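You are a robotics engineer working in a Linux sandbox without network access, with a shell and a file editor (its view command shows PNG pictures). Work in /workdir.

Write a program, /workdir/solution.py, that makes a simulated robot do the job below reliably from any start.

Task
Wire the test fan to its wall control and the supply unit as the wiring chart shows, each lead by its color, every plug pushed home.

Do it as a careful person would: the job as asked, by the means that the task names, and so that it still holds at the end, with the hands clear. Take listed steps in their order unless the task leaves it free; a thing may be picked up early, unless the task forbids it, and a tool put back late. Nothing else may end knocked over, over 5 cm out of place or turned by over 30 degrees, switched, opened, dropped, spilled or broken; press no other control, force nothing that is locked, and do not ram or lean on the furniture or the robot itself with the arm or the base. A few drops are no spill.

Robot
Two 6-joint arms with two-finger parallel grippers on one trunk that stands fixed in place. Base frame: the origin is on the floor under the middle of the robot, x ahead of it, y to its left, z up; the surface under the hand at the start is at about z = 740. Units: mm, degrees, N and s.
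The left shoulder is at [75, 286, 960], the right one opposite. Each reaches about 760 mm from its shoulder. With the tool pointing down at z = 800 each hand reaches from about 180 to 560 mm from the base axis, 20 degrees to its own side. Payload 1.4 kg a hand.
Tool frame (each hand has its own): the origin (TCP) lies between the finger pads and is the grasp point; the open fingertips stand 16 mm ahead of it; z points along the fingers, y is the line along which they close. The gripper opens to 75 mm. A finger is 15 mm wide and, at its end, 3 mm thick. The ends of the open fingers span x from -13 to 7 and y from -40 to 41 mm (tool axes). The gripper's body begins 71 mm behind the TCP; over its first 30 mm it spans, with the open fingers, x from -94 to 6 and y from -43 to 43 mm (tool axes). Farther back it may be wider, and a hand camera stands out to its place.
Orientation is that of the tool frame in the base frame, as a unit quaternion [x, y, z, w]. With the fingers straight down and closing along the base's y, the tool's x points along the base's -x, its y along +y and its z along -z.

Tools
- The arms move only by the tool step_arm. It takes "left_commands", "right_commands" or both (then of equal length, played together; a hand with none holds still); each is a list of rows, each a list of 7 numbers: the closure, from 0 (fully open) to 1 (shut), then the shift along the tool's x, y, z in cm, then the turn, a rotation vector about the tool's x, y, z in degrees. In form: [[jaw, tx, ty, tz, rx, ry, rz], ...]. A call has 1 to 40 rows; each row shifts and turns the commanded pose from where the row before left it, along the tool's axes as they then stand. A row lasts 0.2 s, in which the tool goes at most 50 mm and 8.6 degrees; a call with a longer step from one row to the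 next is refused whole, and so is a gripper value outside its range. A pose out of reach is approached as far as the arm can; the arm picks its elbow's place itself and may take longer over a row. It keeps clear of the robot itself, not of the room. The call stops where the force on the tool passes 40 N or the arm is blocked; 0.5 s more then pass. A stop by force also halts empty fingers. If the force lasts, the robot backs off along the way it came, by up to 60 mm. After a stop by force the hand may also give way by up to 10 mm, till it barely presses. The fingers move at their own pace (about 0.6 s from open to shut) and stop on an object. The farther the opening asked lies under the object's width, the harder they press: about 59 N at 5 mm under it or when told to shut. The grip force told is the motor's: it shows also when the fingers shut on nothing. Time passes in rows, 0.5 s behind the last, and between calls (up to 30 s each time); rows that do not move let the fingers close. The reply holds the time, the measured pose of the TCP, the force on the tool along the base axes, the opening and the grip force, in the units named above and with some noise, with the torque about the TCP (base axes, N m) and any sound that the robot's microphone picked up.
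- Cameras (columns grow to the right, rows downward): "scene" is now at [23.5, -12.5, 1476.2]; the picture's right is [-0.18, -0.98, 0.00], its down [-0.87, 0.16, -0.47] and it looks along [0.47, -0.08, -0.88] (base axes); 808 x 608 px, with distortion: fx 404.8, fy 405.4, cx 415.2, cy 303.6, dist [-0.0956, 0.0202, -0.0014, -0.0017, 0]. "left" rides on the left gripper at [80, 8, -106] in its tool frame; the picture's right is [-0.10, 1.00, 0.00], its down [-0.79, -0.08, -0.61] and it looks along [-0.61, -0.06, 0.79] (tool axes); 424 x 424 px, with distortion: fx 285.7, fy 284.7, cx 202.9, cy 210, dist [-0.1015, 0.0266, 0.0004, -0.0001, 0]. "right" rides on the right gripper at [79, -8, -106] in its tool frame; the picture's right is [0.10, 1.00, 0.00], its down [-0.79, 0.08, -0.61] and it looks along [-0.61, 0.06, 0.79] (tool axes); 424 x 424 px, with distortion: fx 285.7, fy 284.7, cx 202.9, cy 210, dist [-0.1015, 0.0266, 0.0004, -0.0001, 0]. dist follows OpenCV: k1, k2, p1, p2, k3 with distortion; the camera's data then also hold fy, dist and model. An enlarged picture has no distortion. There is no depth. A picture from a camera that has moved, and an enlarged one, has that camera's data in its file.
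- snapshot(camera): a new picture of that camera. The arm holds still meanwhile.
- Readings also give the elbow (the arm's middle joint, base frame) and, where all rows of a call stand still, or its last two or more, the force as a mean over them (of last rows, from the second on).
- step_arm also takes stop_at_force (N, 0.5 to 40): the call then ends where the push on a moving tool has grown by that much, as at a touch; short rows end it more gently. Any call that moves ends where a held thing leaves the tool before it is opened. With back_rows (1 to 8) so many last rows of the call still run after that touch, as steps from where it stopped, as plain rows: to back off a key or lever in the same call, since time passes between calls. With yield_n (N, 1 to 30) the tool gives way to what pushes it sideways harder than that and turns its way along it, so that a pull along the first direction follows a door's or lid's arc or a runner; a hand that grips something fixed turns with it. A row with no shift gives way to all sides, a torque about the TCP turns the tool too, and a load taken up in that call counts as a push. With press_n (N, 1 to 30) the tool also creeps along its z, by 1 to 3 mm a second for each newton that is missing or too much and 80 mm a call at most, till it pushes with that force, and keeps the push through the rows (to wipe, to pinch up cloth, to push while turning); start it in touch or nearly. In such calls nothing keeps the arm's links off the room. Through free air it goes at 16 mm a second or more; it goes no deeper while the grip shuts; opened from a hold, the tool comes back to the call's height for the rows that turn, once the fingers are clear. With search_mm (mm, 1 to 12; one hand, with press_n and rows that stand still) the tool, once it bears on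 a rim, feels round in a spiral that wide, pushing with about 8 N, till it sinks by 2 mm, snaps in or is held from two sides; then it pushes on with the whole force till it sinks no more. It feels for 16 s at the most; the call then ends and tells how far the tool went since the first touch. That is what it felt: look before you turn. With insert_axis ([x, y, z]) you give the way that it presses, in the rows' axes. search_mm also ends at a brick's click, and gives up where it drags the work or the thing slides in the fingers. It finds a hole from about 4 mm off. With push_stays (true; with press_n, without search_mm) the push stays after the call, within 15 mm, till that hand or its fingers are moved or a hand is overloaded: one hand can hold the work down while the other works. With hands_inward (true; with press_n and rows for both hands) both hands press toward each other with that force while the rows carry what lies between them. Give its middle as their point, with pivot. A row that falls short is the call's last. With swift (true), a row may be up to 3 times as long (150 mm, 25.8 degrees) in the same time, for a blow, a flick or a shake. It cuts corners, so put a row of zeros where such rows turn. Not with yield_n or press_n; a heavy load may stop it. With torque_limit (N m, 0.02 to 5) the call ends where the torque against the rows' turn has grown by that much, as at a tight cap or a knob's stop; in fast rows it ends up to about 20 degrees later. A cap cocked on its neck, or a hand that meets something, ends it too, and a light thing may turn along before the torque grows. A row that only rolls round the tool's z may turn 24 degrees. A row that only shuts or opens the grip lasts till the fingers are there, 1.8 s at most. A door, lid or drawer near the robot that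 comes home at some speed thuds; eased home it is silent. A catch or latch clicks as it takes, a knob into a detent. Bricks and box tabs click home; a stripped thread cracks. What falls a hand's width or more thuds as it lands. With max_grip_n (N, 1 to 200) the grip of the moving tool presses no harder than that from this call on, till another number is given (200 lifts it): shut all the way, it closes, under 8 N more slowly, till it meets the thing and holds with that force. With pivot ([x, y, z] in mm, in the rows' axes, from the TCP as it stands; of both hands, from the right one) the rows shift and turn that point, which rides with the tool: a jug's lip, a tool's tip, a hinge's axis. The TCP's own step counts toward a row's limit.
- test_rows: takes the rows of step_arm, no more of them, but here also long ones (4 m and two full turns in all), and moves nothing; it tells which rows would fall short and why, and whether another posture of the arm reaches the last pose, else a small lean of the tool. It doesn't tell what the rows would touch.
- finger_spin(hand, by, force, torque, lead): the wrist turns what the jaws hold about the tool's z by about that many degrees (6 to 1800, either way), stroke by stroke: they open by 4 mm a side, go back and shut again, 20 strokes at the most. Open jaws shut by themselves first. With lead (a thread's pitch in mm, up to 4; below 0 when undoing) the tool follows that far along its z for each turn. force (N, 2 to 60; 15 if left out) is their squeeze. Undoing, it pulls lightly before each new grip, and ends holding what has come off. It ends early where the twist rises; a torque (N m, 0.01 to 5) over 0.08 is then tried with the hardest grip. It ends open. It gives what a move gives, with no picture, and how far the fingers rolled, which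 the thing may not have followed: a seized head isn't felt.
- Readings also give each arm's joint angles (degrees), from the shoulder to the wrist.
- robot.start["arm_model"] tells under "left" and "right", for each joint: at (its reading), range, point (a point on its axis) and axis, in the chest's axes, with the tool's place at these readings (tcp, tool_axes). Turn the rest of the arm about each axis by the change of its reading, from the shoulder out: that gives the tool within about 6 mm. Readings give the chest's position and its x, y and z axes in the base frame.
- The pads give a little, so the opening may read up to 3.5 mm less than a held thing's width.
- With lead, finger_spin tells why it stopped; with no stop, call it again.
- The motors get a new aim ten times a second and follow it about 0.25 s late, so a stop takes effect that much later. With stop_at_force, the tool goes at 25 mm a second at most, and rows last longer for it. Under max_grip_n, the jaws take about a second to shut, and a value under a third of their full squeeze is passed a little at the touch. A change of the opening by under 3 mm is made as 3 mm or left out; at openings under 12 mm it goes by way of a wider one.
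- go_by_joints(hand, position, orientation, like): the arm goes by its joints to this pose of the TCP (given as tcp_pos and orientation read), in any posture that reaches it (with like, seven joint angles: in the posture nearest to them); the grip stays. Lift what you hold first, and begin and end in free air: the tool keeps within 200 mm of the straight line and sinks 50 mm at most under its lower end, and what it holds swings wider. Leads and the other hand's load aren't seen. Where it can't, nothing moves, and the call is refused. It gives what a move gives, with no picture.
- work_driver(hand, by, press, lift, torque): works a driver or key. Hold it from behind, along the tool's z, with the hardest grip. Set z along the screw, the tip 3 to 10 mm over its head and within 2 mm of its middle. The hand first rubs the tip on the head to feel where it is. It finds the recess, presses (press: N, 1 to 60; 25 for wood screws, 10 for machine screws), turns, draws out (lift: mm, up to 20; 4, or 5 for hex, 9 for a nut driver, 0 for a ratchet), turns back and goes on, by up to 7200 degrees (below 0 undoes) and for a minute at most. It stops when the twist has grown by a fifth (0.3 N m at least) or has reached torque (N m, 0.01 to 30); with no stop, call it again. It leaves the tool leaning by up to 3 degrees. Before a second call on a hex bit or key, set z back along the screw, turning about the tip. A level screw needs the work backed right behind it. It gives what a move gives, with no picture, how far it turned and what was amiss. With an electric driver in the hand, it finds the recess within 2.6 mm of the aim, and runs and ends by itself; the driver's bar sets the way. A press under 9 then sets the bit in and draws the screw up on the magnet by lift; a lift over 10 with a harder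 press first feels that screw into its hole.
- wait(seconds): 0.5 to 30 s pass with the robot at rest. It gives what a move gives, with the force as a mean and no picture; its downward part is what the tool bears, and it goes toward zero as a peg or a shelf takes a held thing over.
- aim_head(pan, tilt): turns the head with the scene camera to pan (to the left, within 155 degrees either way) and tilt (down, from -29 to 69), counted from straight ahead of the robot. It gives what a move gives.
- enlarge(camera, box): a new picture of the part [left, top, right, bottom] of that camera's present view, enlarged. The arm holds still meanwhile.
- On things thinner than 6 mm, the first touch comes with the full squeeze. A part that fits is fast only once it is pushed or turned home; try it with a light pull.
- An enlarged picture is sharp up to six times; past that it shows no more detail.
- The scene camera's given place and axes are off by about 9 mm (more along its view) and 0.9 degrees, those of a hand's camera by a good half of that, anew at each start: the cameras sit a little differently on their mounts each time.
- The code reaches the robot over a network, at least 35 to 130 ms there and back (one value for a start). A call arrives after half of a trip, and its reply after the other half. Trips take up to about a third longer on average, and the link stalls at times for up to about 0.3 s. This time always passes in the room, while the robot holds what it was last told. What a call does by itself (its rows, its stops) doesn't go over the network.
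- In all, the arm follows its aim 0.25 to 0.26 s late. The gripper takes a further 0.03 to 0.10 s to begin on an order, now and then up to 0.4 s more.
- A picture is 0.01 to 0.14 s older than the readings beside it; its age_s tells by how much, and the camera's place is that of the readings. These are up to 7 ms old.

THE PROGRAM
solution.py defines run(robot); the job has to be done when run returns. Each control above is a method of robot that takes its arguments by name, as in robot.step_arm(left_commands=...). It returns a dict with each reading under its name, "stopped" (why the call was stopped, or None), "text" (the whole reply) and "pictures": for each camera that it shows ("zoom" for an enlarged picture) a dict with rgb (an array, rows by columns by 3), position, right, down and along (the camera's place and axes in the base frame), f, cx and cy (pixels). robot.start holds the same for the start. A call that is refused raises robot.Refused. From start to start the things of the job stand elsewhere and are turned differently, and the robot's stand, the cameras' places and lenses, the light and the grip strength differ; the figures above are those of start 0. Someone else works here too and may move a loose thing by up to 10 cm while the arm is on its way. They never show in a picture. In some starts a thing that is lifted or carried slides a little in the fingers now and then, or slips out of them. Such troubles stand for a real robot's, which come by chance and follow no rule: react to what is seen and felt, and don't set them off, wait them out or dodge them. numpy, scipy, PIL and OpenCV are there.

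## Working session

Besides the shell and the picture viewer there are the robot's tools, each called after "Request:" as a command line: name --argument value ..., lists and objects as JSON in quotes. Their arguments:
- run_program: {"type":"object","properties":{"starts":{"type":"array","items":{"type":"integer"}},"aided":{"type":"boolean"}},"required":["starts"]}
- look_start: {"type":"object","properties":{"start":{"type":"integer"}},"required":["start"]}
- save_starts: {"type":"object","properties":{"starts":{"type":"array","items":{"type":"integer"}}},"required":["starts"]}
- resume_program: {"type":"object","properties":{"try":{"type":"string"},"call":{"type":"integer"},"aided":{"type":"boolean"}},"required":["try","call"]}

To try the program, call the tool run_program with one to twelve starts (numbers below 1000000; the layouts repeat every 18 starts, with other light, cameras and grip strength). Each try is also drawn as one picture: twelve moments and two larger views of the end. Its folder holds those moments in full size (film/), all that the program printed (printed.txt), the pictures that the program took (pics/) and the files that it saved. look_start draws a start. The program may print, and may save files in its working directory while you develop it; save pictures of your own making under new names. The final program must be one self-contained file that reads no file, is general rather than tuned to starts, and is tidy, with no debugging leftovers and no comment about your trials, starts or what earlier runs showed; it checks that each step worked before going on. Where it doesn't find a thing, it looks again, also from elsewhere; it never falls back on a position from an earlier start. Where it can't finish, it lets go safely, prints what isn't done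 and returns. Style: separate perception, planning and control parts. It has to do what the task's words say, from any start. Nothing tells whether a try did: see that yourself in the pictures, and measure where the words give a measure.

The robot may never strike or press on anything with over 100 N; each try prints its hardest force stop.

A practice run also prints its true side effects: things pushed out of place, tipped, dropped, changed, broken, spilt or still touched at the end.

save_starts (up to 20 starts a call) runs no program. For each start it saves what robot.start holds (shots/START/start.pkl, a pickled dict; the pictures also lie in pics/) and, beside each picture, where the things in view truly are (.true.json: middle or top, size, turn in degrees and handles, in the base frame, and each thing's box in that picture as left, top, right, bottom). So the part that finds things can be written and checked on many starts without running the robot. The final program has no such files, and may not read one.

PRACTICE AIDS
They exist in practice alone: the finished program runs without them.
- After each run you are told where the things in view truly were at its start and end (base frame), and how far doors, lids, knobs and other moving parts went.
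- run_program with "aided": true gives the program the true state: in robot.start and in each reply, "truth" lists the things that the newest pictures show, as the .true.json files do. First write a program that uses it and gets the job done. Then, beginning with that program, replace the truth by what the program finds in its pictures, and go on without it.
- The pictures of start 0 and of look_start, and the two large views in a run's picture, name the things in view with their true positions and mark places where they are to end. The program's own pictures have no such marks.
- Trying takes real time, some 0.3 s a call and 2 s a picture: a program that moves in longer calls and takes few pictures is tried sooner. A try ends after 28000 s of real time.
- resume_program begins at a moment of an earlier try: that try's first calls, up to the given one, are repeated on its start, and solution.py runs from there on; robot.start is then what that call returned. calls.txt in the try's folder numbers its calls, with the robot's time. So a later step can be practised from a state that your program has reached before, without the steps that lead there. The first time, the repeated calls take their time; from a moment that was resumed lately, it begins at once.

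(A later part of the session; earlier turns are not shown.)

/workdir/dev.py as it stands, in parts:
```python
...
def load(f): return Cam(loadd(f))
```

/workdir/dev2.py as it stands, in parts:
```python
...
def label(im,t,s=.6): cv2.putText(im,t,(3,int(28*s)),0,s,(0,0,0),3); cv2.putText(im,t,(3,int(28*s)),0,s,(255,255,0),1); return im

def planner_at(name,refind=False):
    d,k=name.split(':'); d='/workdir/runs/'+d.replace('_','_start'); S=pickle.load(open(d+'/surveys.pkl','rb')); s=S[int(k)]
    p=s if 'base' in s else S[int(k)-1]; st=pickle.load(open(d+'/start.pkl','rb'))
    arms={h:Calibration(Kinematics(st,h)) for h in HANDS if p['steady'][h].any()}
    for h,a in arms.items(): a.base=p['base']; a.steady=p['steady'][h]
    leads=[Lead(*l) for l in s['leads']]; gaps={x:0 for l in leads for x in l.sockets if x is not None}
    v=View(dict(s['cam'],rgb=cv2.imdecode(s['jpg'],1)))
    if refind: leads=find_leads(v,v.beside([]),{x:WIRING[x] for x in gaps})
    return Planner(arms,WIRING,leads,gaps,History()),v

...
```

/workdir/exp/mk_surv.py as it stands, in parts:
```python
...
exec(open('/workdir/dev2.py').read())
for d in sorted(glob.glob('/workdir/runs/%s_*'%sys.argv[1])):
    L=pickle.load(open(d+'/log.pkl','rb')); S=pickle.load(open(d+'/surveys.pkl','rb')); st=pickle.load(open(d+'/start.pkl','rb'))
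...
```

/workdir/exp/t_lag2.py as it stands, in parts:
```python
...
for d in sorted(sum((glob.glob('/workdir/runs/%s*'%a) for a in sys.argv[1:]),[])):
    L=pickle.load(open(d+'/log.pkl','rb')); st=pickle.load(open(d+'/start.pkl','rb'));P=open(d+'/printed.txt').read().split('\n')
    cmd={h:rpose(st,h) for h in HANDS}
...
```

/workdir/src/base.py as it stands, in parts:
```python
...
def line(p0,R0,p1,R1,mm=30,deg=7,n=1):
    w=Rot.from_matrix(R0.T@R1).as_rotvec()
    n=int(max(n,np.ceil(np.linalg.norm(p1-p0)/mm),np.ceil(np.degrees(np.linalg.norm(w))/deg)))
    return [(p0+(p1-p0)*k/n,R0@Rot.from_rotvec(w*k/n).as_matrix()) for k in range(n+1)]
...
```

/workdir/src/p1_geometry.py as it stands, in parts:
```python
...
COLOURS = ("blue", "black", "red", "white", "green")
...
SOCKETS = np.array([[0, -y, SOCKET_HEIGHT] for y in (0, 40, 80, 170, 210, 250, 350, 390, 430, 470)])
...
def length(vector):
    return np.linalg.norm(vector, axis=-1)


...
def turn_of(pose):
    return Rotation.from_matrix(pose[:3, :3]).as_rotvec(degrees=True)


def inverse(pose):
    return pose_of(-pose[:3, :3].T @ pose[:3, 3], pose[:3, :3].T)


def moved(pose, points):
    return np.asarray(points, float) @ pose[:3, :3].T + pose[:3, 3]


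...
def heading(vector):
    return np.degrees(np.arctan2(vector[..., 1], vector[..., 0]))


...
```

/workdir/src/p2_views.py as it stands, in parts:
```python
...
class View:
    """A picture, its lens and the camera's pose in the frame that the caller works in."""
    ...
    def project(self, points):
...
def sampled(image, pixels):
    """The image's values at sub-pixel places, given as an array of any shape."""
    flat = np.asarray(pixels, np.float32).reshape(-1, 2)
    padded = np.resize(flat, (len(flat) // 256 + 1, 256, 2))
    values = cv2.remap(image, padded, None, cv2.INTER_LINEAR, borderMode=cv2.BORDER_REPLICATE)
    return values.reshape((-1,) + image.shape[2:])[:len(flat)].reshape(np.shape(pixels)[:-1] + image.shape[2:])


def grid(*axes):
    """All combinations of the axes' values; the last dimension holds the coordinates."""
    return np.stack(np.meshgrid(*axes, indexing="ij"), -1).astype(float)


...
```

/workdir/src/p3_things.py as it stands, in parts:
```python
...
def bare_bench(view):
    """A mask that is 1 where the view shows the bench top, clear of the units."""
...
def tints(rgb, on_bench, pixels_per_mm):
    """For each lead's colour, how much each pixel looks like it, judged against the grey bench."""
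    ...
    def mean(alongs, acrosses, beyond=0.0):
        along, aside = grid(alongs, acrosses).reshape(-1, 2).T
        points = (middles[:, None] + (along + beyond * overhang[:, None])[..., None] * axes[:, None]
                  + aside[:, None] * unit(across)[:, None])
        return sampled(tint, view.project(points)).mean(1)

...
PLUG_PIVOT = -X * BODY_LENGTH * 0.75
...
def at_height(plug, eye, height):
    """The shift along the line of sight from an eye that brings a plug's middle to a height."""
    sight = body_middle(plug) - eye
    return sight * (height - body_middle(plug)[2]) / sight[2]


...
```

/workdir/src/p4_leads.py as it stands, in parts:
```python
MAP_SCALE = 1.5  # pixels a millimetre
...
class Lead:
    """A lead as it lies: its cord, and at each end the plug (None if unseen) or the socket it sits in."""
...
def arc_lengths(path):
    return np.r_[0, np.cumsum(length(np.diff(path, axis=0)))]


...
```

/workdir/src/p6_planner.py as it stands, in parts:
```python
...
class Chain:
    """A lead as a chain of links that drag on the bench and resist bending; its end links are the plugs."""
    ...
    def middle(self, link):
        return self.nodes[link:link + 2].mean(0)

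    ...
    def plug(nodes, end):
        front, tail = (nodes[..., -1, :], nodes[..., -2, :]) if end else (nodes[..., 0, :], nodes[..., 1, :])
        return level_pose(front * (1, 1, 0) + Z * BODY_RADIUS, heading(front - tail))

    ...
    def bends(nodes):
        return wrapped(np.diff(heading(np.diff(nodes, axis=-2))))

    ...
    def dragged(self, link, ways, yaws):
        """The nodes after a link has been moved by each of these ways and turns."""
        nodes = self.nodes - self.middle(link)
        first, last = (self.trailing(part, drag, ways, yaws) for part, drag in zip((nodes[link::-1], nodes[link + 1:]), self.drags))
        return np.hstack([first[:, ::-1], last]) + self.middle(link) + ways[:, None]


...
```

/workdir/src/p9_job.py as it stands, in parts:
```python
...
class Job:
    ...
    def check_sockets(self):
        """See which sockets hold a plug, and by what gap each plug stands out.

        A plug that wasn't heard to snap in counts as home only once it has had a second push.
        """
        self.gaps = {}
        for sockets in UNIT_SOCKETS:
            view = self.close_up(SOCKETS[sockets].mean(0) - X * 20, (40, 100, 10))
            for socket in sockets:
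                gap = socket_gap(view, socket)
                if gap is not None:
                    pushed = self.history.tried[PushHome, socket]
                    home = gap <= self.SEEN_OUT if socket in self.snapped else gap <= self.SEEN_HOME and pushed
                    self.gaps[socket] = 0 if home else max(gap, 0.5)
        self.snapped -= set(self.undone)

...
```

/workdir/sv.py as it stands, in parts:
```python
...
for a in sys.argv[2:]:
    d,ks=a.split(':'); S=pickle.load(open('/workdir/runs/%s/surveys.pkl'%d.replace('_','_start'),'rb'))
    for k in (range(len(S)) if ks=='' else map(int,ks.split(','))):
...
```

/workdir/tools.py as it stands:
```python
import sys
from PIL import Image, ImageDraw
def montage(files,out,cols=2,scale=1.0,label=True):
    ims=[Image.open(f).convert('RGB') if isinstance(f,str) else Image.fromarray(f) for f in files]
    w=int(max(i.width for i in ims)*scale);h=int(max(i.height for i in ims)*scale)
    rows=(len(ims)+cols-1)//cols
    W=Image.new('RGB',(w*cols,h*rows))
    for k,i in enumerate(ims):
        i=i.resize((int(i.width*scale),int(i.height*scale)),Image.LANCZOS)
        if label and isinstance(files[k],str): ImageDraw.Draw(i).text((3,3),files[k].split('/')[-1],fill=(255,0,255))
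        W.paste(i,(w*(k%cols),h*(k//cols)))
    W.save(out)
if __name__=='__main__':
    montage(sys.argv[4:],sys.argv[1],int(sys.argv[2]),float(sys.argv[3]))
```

```bash
cd /workdir && cat > exp/cross.py <<'E'
def crossings(view,leads):
    bare=bare_bench(view)*view.rgb.any(2); shades=tints(view.rgb,bare>.5,MAP_SCALE)
    shades['black']=shades['black']*(1-np.max([shades[c] for c in shades if c!='black'],0))
    out=[]
    def fine(l):
        a=arc_lengths(l.cord); c=np.column_stack([np.interp(np.arange(0,a[-1]),a,x) for x in l.cord.T])
        return view.project(np.concatenate([c]+[moved(p,grid(np.arange(-41,0),(-2,0,2),[0]).reshape(-1,3)) for p in l.plugs if p is not None]))
    F=[fine(l) for l in leads]
    for i,a in enumerate(leads):
        for j,b in enumerate(leads[:i]):
            d,k=cKDTree(F[j]).query(F[i]); lab,n=ndimage.label(d<1.5*MAP_SCALE)
            for m in range(1,n+1):
                px=(F[i][lab==m]+F[j][k[lab==m]])/2
                out.append((a.colour,b.colour,px.mean(0),float((sampled(shades[a.colour],px)-sampled(shades[b.colour],px)).mean()),len(px)))
    return out
E
cat > exp/t_cross.py <<'E'
exec(open('/workdir/dev2.py').read()); exec(open('exp/cross.py').read())
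ims=[]
for n in sys.argv[1:]:
    P,v=planner_at(n)
    for a,b,px,s,m in crossings(v,P.leads):
        im=cv2.resize(cv2.getRectSubPix(v.rgb,(44,44),tuple(map(float,px))),None,fx=3,fy=3,interpolation=cv2.INTER_CUBIC)
        ims.append(label(im,'%s %.1f'%((a if s>0 else b),abs(s)),.5))
montage(ims,'pics/m.png',13,1); print(len(ims))
E
python3 exp/t_cross.py 024_148:0 024_148:1 024_148:2 024_163:0 024_163:5 024_163:6 024_147:6 024_149:0 024_150:0 024_162:0 024_152:9
```

```text
93
```

View /workdir/pics/m.png

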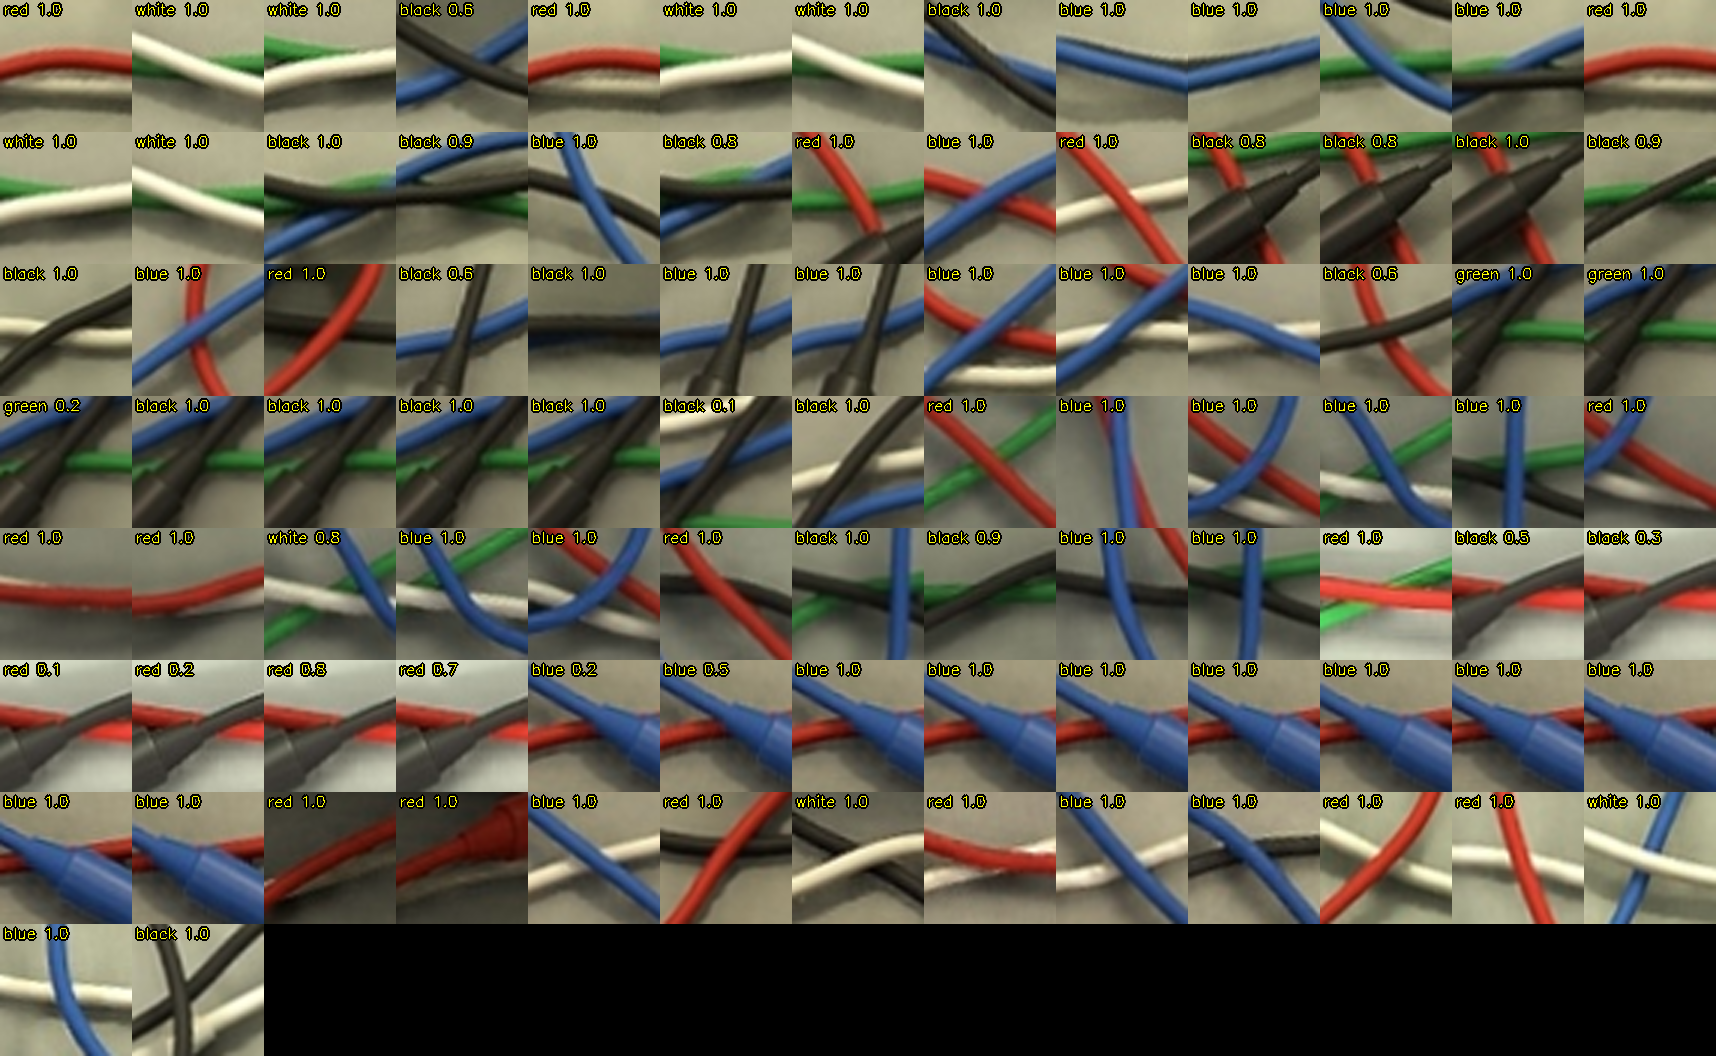

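```bash
cd /workdir && sed -i 's/grid(np.arange(-41,0),(-2,0,2),\[0\])/grid(np.arange(-41,0),[0],[0])/' exp/cross.py && cat > exp/t_stats.py <<'E'
# builds exp/stats.pkl: one record per action
exec(open('/workdir/dev2.py').read()); exec(open('exp/cross.py').read())
f='exp/stats.pkl'; R=pickle.load(open(f,'rb')) if os.path.exists(f) else {}
for d in sorted(sum((glob.glob('/workdir/runs/%s_*'%a) for a in sys.argv[1:]),[])):
    name=os.path.basename(d).replace('start',''); S=pickle.load(open(d+'/surveys.pkl','rb')); T=open(d+'/printed.txt').read().split('\n== ')[1:]
    for k,s in enumerate(S):
        v=View(dict(s['cam'],rgb=cv2.imdecode(s['jpg'],1))); leads=[Lead(*l) for l in s['leads']]
        R[name,k]=dict(leads=s['leads'],action=s.get('action'),gaps=s.get('gaps'),cross=[((a,b) if x>0 else (b,a))+(v.at_height(px,2)[0],abs(x),m) for a,b,px,x,m in crossings(v,leads)],text=T[k] if k<len(T) else '')
pickle.dump(R,open(f,'wb')); print(len(R))
E
time python3 exp/t_stats.py 019 020 021 024
```

```text
940
real	4m2.980s
user	3m50.354s
sys	0m11.956s
```

```bash
cd /workdir && cat > exp/t_s2.py <<'E'
exec(open('/workdir/dev2.py').read())
R=pickle.load(open('exp/stats.pkl','rb')); seen={}
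for (n,k),r in R.items():
    if k==0: seen.setdefault(int(n[4:])%18,set()).add(' '.join(sorted({a+'>'+b for a,b,*_ in r['cross'] if COLOURS.index(a)>COLOURS.index(b)})))
print(dict(sorted(seen.items())))
T=Counter(); big=[]
for (n,k),r in R.items():
    if not r['action'] or (n,k+1) not in R or r['action'][0]=='PushHome': continue
    t,A=r['action']; L={l[0]:Lead(*l) for l in r['leads']}; M={l[0]:Lead(*l) for l in R[n,k+1]['leads']}
    for c,l in L.items():
        if c==A['colour'] or not l.loose: continue
        d=cKDTree(l.marks).query(M[c].marks)[0].max() if c in M else 999
        on=any(a==c and b==A['colour'] for a,b,*_ in r['cross']); under=any(b==c and a==A['colour'] for a,b,*_ in r['cross'])
        key='on top' if on else 'under' if under else 'apart'; T[key,'n']+=1; T[key,'>30']+=d>30; T[key,'>70']+=d>70
        if d>70: big.append('%s:%d %s %s moves %s(%s) %.0f'%(n,k,t,A['colour'],c,key,d))
print(T); print('\n'.join(big))
E
python3 exp/t_s2.py
```

```text
{0: {''}, 1: {''}, 2: {''}, 3: {''}, 4: {'', 'black>blue'}, 5: {'', 'red>black'}, 6: {'red>black white>black'}, 7: {''}, 8: {'white>blue'}, 9: {'green>white'}, 10: {'white>red'}, 11: {'green>red', 'black>blue green>red'}, 12: {''}, 13: {'white>black white>blue'}, 14: {'white>black'}, 15: {''}, 16: {''}, 17: {''}}
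Counter({('apart', 'n'): 985, ('under', 'n'): 582, ('on top', 'n'): 240, ('on top', '>30'): np.int64(58), ('apart', '>30'): np.int64(36), ('under', '>30'): np.int64(24), ('on top', '>70'): np.int64(16), ('under', '>70'): np.int64(11), ('apart', '>70'): np.int64(10)})
019_60:7 Relay black moves white(on top) 80
019_65:0 Relay blue moves black(under) 76
019_65:4 PlugIn black moves red(under) 115
019_66:9 Relay red moves white(apart) 111
019_67:0 PlugIn blue moves white(on top) 72
019_73:3 PlugIn blue moves red(on top) 79
019_73:4 PlugIn blue moves black(apart) 76
019_73:6 PlugIn black moves red(under) 999
019_74:2 PlugIn blue moves red(under) 135
019_76:10 Relay red moves green(under) 130
019_76:12 PlugIn red moves green(under) 88
019_76:18 PlugIn white moves red(on top) 82
019_77:8 PlugIn red moves green(under) 109
020_112:0 Relay blue moves black(on top) 88
020_91:2 PlugIn black moves red(apart) 95
020_91:4 Relay red moves blue(on top) 147
020_91:22 PlugIn white moves green(on top) 111
021_121:0 PlugIn blue moves white(on top) 71
021_122:6 PlugIn black moves green(under) 123
021_122:11 Relay white moves green(under) 74
021_145:3 PlugIn red moves blue(on top) 77
024_147:4 PlugIn blue moves red(under) 116
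024_148:27 Relay green moves white(on top) 313
024_148:29 Relay white moves black(apart) 79
024_148:30 Relay black moves white(on top) 115
024_149:5 Relay black moves white(apart) 76
024_156:9 PlugIn white moves green(apart) 199
024_157:0 PlugIn blue moves white(on top) 71
024_163:5 Relay blue moves white(apart) 83
024_163:5 Relay blue moves black(on top) 163
024_163:6 PlugIn blue moves black(on top) 147
024_163:8 Relay black moves white(apart) 92
024_163:9 Relay green moves white(on top) 78
024_163:9 Relay green moves black(under) 221
024_163:10 Relay green moves white(on top) 72
024_163:14 PlugIn blue moves black(apart) 233
024_163:15 Relay black moves white(apart) 72
```

```bash
cd /workdir && cat > exp/t_s3.py <<'E'
exec(open('/workdir/dev2.py').read())
R=pickle.load(open('exp/stats.pkl','rb')); Q={}
for (n,k),r in R.items():
    if r['action'] and r['action'][0]!='PushHome':
        t,A=r['action']; ok='LEFT' in r['text']
        Q.setdefault((n,A['colour']),[]).append((k,('P' if ok else 'x') if t=='PlugIn' else 'm' if 'With the' in r['text'] else 'p' if A['opening']==24 else 'c'))
print(sorted(Counter(len(v) for v in Q.values()).items()))
for (n,c),v in Q.items():
    if len(v)>=6: print(n,c,v[0][0],''.join(x for _,x in v))
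first=Counter(); 
for v in Q.values():
    s=''.join(x for _,x in v).split('P')
    for i,p in enumerate(s[:2]): first[i,min(len(p),4)]+=1
print(sorted(first.items())); print(Counter(x for v in Q.values() for _,x in v))
print(Counter(a+b for v in Q.values() for (_,a),(_,b) in zip(v,v[1:])))
E
python3 exp/t_s3.py
```

```text
[(1, 2), (2, 66), (3, 88), (4, 41), (5, 13), (6, 7), (7, 8), (8, 2), (9, 2), (11, 1), (12, 3), (13, 1), (21, 1), (23, 1)]
019_60 red 9 ccPxxcP
019_63 blue 0 cPxxcP
019_63 red 9 pcPxpP
019_66 red 6 pPxpxxxpP
019_70 black 3 ppPxxcP
019_76 red 7 PccccPpccmcxP
019_76 white 14 cxxxPcP
019_77 green 11 pPxxxpP
020_109 black 0 ccccPcxxxcPP
020_81 red 8 pPmppP
020_91 black 0 ccPccpP
020_91 blue 9 cPcmcpP
020_94 white 11 mcPccP
021_116 black 3 PxcccpPpP
021_117 red 7 pmPcmppP
021_121 white 7 PcccxPxxxxxxxxxxmxxxxxx
021_125 red 5 ccPcccpP
021_127 red 1 cpPcccP
024_146 red 7 cPxpcppccppP
024_147 red 8 Pcpmpppcmpcpxxcpccppm
024_148 black 3 ppcPccxcccm
024_148 white 15 cccpxccPcccc
024_149 black 4 pcpcPP
024_152 white 8 pmPccP
024_157 white 6 PccccP
024_163 black 0 cccccmc
[((0, 0), 113), ((0, 1), 91), ((0, 2), 23), ((0, 3), 3), ((0, 4), 6), ((1, 0), 129), ((1, 1), 64), ((1, 2), 14), ((1, 3), 9), ((1, 4), 14)]
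Counter({'P': 460, 'c': 192, 'p': 134, 'x': 53, 'm': 24})
Counter({'PP': 130, 'cP': 107, 'pP': 95, 'cc': 49, 'Pp': 41, 'Pc': 41, 'xx': 26, 'pp': 19, 'cp': 19, 'Px': 17, 'pc': 13, 'xc': 12, 'mP': 9, 'xp': 6, 'mc': 6, 'cm': 6, 'xP': 6, 'Pm': 5, 'cx': 5, 'mp': 5, 'pm': 4, 'px': 3, 'mx': 2, 'xm': 1})
```

```bash
cd /workdir && cat > sq.py <<'E'
# python3 sq.py cols scale run:i,j ...: surveys cropped, with the action chosen there
exec(open('/workdir/dev2.py').read())
ims=[]
for a in sys.argv[3:]:
    d,ks=a.split(':'); S=pickle.load(open('/workdir/runs/%s/surveys.pkl'%d.replace('_','_start'),'rb')); ks=list(map(int,ks.split(',')))
    for k in ks:
        s=S[k]; v=View(dict(s['cam'],rgb=cv2.imdecode(s['jpg'],1))); im=v.rgb.copy(); n,A=s.get('action') or S[k-1]['action']
        if n=='Relay':
            a,b=(tuple(np.int32(v.project(p[:3,3]))) for p in(A['taken'],A['laid'])); cv2.circle(im,a,12,(255,255,0),2); cv2.arrowedLine(im,a,b,(255,0,255),2,tipLength=.1); t=' %.0f'%turn_of(A['laid']@inverse(A['taken']))[2]; c=A['taken'][:3,3]
        elif n=='PlugIn': a,b=np.int32(v.project(moved(A['plug'],[(14,0,0),(34,0,0)]))); cv2.arrowedLine(im,tuple(a),tuple(b),(0,255,255),2,tipLength=.3); t=' ->%d'%A['socket']; c=A['plug'][:3,3]
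        else: t=' H'; c=SOCKETS[A['socket']]
        if k==ks[0]: mid=v.project((-130,np.clip(c[1],-490,0),0))
        ims.append(label(cv2.getRectSubPix(im,(660,500),tuple(map(float,mid))),'%s:%d %s %s%s'%(d,k,A['hand'][0],A['colour'],t),1))
montage(ims,'/workdir/pics/m.png',int(sys.argv[1]),float(sys.argv[2]))
E
python3 sq.py 4 0.72 019_60:12 019_63:2 019_63:12 019_66:8 019_70:6 019_76:8 019_77:13 020_81:10 020_91:3 020_91:11 021_116:4 021_117:10 021_127:4 024_146:9 024_157:7 020_94:14
```

```text
(no output)
```

View /workdir/pics/m.png

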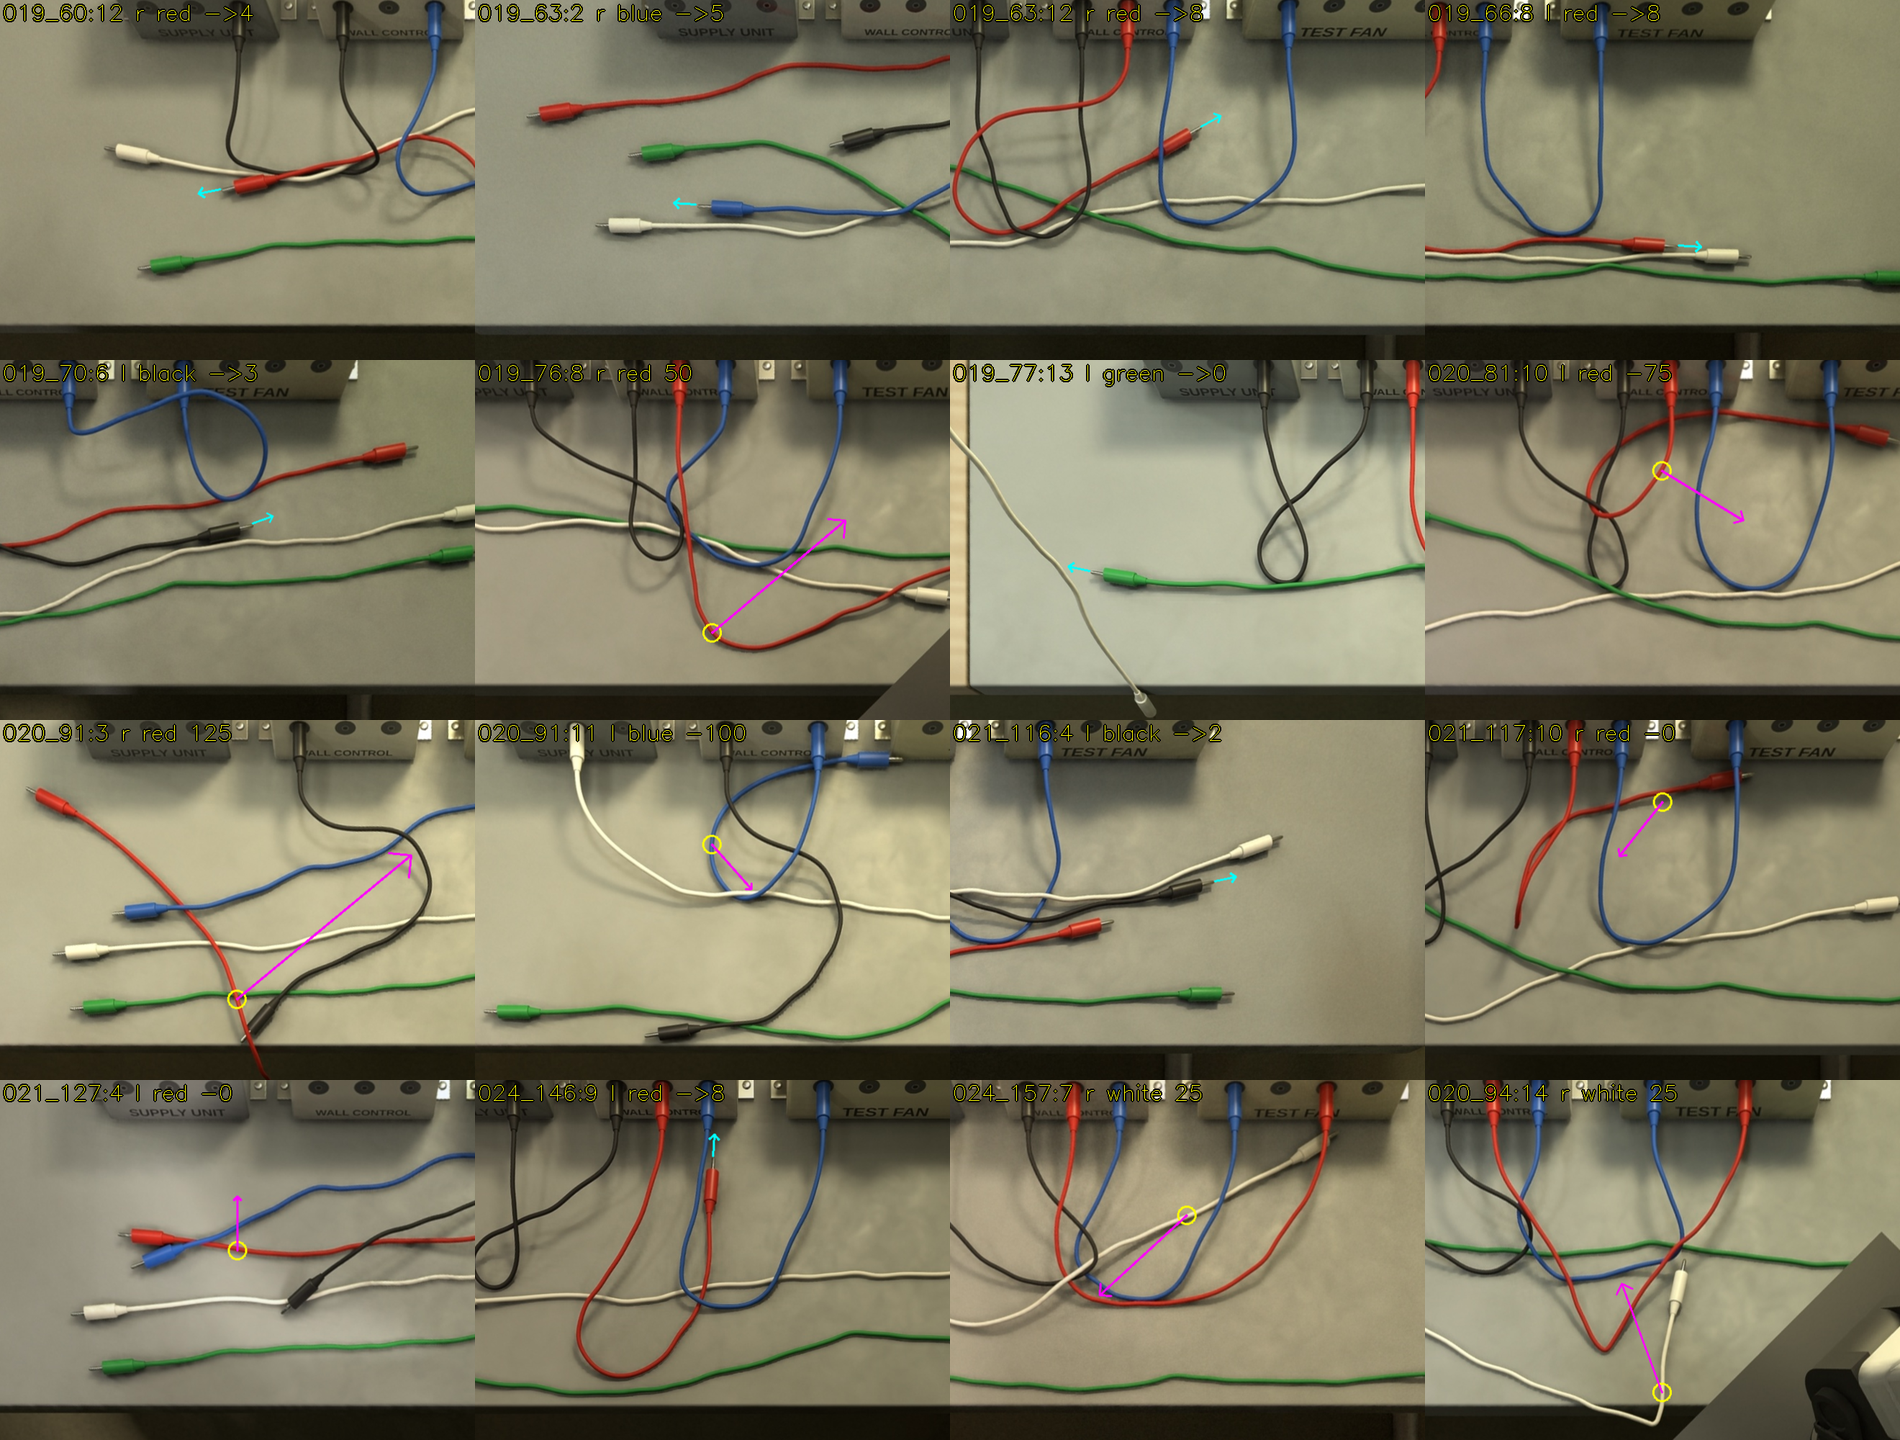

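```bash
cd /workdir && python3 sq.py 4 0.72 024_146:9,7,8,10,11,12,13,14,15,16,22,23
```

```text
(no output)
```

View /workdir/pics/m.png

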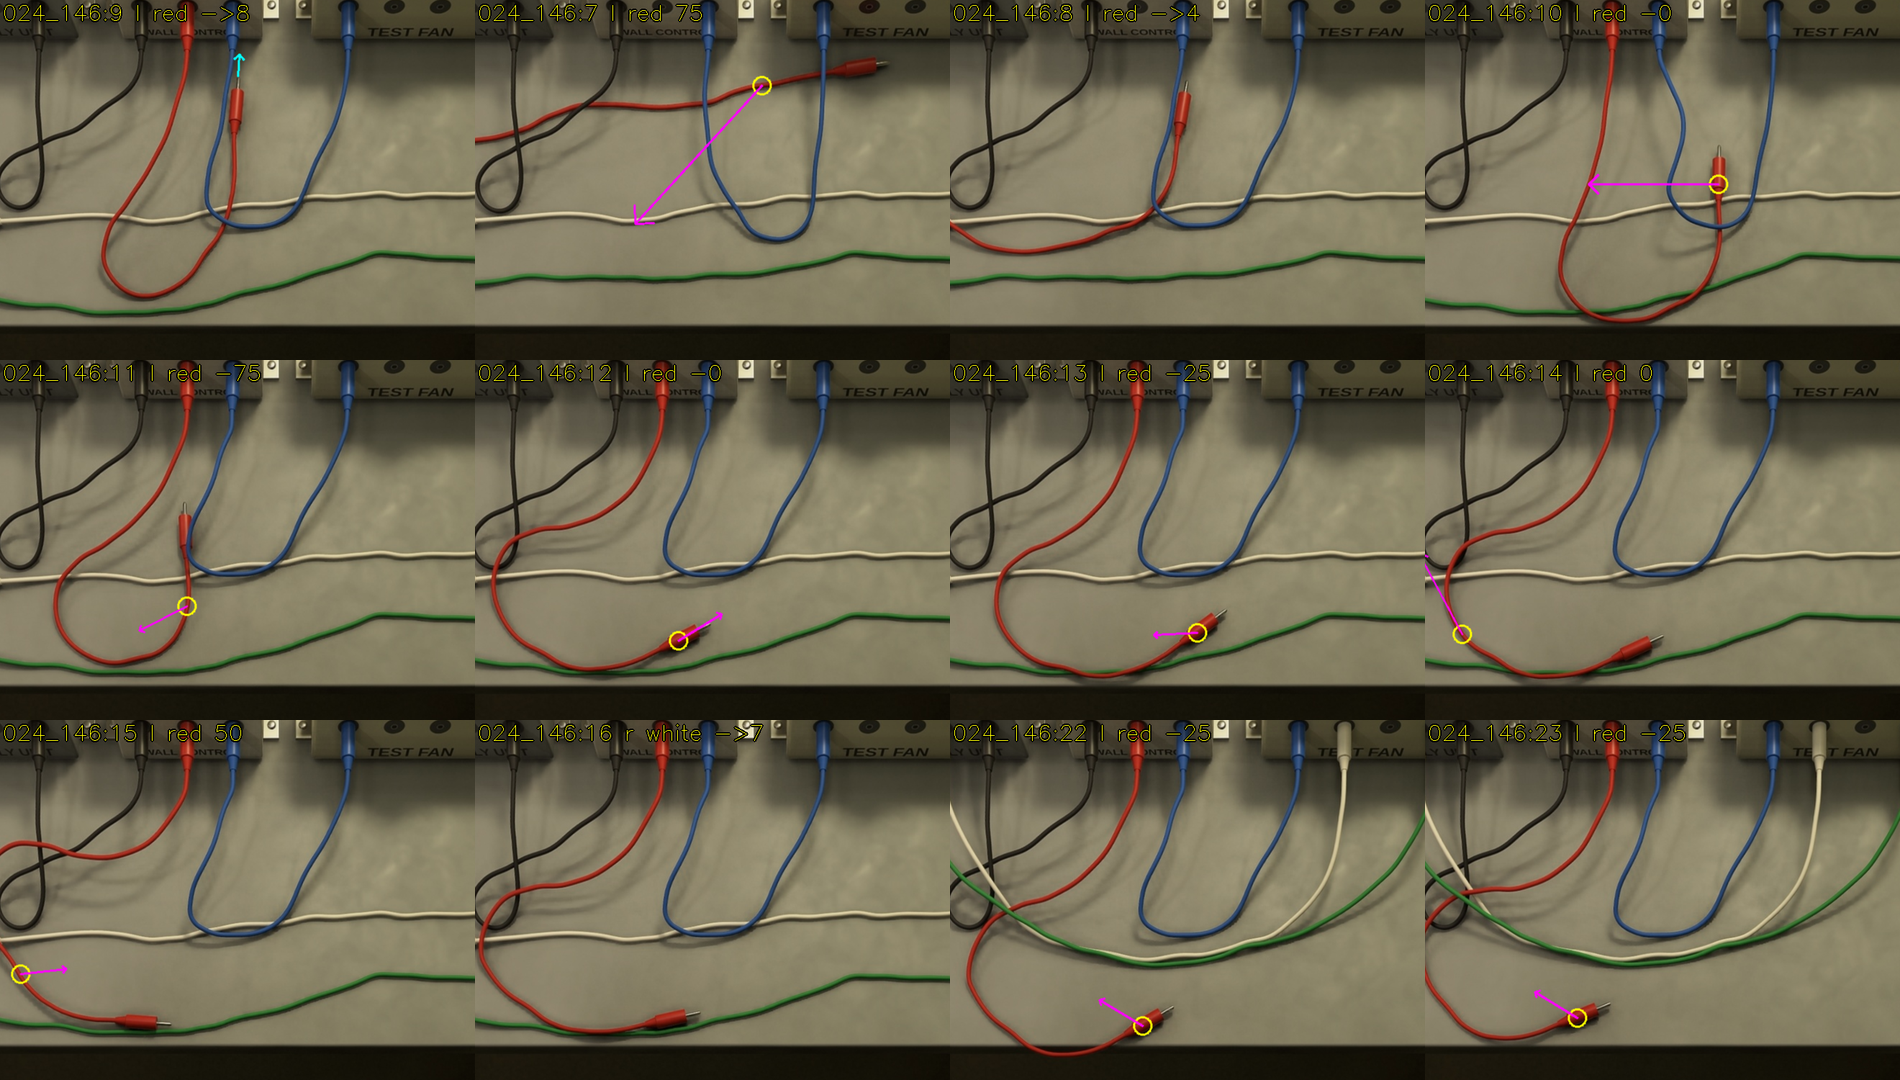

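```bash
cd /workdir && cat exp/t_cost.py; python3 exp/t_cost.py red 024_146:12 024_146:13 024_146:14 024_146:22 024_146:23 024_146:24
```

```text
# python3 exp/t_cost.py colour 020_91:1 ...: best plug-in and relay with costs
exec(open('/workdir/dev2.py').read())
for name in sys.argv[2:]:
    P,v=planner_at(name); l=[l for l in P.leads if l.colour==sys.argv[1]][0]; ch=P.chains[l.colour]
    print(name,{x.colour:P.turn_for(x) for x in P.leads})
    for f in(P.plug_ins,P.relays):
        for c,a in sorted(f(l,ch),key=lambda o:o[0])[:2]: print('   %.0f'%c,describe(a),getattr(a,'back',''))
024_146:12 {'red': np.int64(2), 'green': np.int64(4), 'blue': np.int64(0), 'white': np.int64(3), 'black': np.int64(1)}
   18 Relay left red at [-224. -220.] op 24 lean [0. 0.] by [ 25. -40.] yaw -0 
   22 Relay left red at [-224. -220.] op 24 lean [0. 0.] by [23. 40.] yaw -25 
024_146:13 {'red': np.int64(2), 'green': np.int64(4), 'blue': np.int64(0), 'white': np.int64(3), 'black': np.int64(1)}
   22 Relay left red at [-216. -261.] op 24 lean [0. 0.] by [-2. 40.] yaw -25 
   24 Relay right red at [-210. -269.] op 24 lean [-15.   0.] by [-6. 38.] yaw -25 
024_146:14 {'red': np.int64(2), 'green': np.int64(4), 'blue': np.int64(0), 'white': np.int64(3), 'black': np.int64(1)}
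   50 Relay left red at [-218.  -67.] op 17 lean [0. 0.] by [75. 40.] yaw 0 
   58 Relay left red at [-200.  -57.] op 17 lean [0. 0.] by [75. 40.] yaw -0 
024_146:22 {'red': np.int64(2), 'green': np.int64(4), 'blue': np.int64(0), 'white': np.int64(3), 'black': np.int64(1)}
   21 Relay left red at [-247. -210.] op 24 lean [0. 0.] by [24. 40.] yaw -25 
   27 Relay left red at [-247. -210.] op 24 lean [0. 0.] by [ 24. -40.] yaw -25 
024_146:23 {'red': np.int64(2), 'green': np.int64(4), 'blue': np.int64(0), 'white': np.int64(3), 'black': np.int64(1)}
   33 Relay left red at [-240. -173.] op 24 lean [0. 0.] by [24. 40.] yaw -25 
   39 Relay left red at [-253. -137.] op 17 lean [ 0. -6.] by [51. 40.] yaw -25 
024_146:24 {'red': np.int64(2), 'green': np.int64(4), 'blue': np.int64(0), 'white': np.int64(3), 'black': np.int64(1)}
   48 PlugIn left red ->8 roll -10 from [-233. -155.] -86 0
   49 PlugIn left red ->8 roll -20 from [-233. -155.] -86 0
   70 Relay right red at [-234. -145.] op 24 lean [-15.   0.] by [ -6. -39.] yaw -25 
   70 Relay left red at [-234. -135.] op 24 lean [0. 0.] by [ 23. -40.] yaw -25 
```

```bash
cd /workdir && cat > exp/t_s4.py <<'E'
exec(open('/workdir/dev2.py').read())
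import matplotlib; matplotlib.use('Agg'); import matplotlib.pyplot as plt
R=pickle.load(open('exp/stats.pkl','rb')); D=[]
for (n,k),r in R.items():
    if not r['action'] or (n,k+1) not in R or r['action'][0]!='Relay' or 'With the' in r['text'] or 'While' in r['text']: continue
    t,A=r['action']; l=[Lead(*l) for l in r['leads'] if l[0]==A['colour']][0]; m=[Lead(*l) for l in R[n,k+1]['leads'] if l[0]==A['colour']]
    if not m: continue
    c=Chain(l); link=length(((c.nodes[1:]+c.nodes[:-1])/2-A['taken'][:3,3])[:,:2]).argmin(); M=A['laid']@inverse(A['taken']); piv=c.middle(link)
    nodes=c.dragged(link,(moved(M,piv)-piv)[None]*(1,1,0),turn_of(M)[2:])[0]
    for e in l.loose:
        p=Chain.plug(nodes,e); obs=[q for q in m[0].plugs if q is not None]
        if len(obs)<len(l.loose): continue
        q=min(obs,key=lambda q:length((q-p)[:3,3])); d=inverse(p)@q; o=(lambda N:N if e else N[::-1])
        b0,b1=Chain.bends(o(c.nodes))[::-1],Chain.bends(o(nodes))[::-1]
        D.append(dict(id='%s:%d'%(n,k),away=(len(nodes)-2-link if e else link),err=np.r_[moved(d,PLUG_PIVOT)[:2]-PLUG_PIVOT[:2],heading(d[:3,0])],b0=b0,b1=b1,teth=len(l.loose)==1,yaw=turn_of(M)[2]))
pickle.dump(D,open('exp/relerr.pkl','wb'))
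for lo,hi in((0,0),(1,2),(3,5),(6,9),(10,40)):
    for te in(0,1):
        E=np.array([d['err'] for d in D if lo<=d['away']<=hi and d['teth']==te]); print(lo,hi,te,len(E),np.percentile(abs(E),50,0).round(),np.percentile(abs(E),80,0).round())
f,ax=plt.subplots(2,3,figsize=(16,9))
for row,(lo,hi) in enumerate(((0,0),(1,3))):
    S=[d for d in D if lo<=d['away']<=hi]; n=5+2*row
    for a,fn,t in zip(ax[row],(lambda d:(d['b1']-d['b0'])[:n].sum(),lambda d:d['b1'][:n].sum(),lambda d:d['yaw']),('dcurl','curl after','yaw')):
        a.scatter([fn(d) for d in S],[d['err'][2] for d in S],c=['r' if d['teth'] else 'b' for d in S]); a.set_title(t); a.grid()
plt.tight_layout(); plt.savefig('pics/m.png',dpi=70)
E
python3 exp/t_s4.py
```

```text
Traceback (most recent call last):
  File "/workdir/exp/t_s4.py", line 2, in <module>
    import matplotlib; matplotlib.use('Agg'); import matplotlib.pyplot as plt
    ^^^^^^^^^^^^^^^^^
ModuleNotFoundError: No module named 'matplotlib'
```

View /workdir/pics/m.png

```text
The path /workdir/pics/m.png does not exist. Please provide a valid path.
```

```bash
cd /workdir && cat >> dev2.py <<'E'
def scatter(xs,ys,cs,title,rx=150,ry=50,gx=50,gy=25):
    im=np.full((300,440,3),255,np.uint8); P=lambda x,y:(int(220+np.clip(x/rx,-1,1)*215),int(150-np.clip(y/ry,-1,1)*145))
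    for x in np.arange(-rx,rx+1,gx): cv2.line(im,P(x,-ry),P(x,ry),(0,0,0) if x==0 else (210,210,210))
    for y in np.arange(-ry,ry+1,gy): cv2.line(im,P(-rx,y),P(rx,y),(0,0,0) if y==0 else (210,210,210))
    for x,y,c in zip(xs,ys,cs): cv2.circle(im,P(x,y),3,(220,0,0) if c else (0,0,220),-1)
    return label(im,title)
E
python3 - <<'E'
s=open('/workdir/exp/t_s4.py').read().replace("import matplotlib; matplotlib.use('Agg'); import matplotlib.pyplot as plt\n","")
s=s.replace("f,ax=plt.subplots(2,3,figsize=(16,9))","ims=[]").replace("for a,fn,t in zip(ax[row],","for fn,t in zip(").replace("a.scatter([fn(d) for d in S],[d['err'][2] for d in S],c=['r' if d['teth'] else 'b' for d in S]); a.set_title(t); a.grid()","ims.append(scatter([fn(d) for d in S],[d['err'][2] for d in S],[d['teth'] for d in S],t))").replace("plt.tight_layout(); plt.savefig('pics/m.png',dpi=70)","montage(ims,'pics/m.png',3,1)")
open('/workdir/exp/t_s4.py','w').write(s)
E
python3 exp/t_s4.py
```

```text
0 0 0 59 [2. 7. 3.] [ 7. 13.  6.]
0 0 1 67 [5. 4. 5.] [ 8. 14. 15.]
1 2 0 35 [2. 6. 5.] [ 6. 15. 12.]
1 2 1 32 [8. 7. 8.] [18. 16. 21.]
3 5 0 32 [ 6. 29. 15.] [11. 52. 31.]
3 5 1 33 [10. 25. 13.] [41. 55. 54.]
6 9 0 17 [ 8. 26. 12.] [17. 38. 27.]
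6 9 1 15 [12. 22. 15.] [48. 49. 33.]
10 40 0 137 [5. 5. 5.] [10. 13. 12.]
10 40 1 4 [122.  14.  25.] [230.  63.  59.]
```

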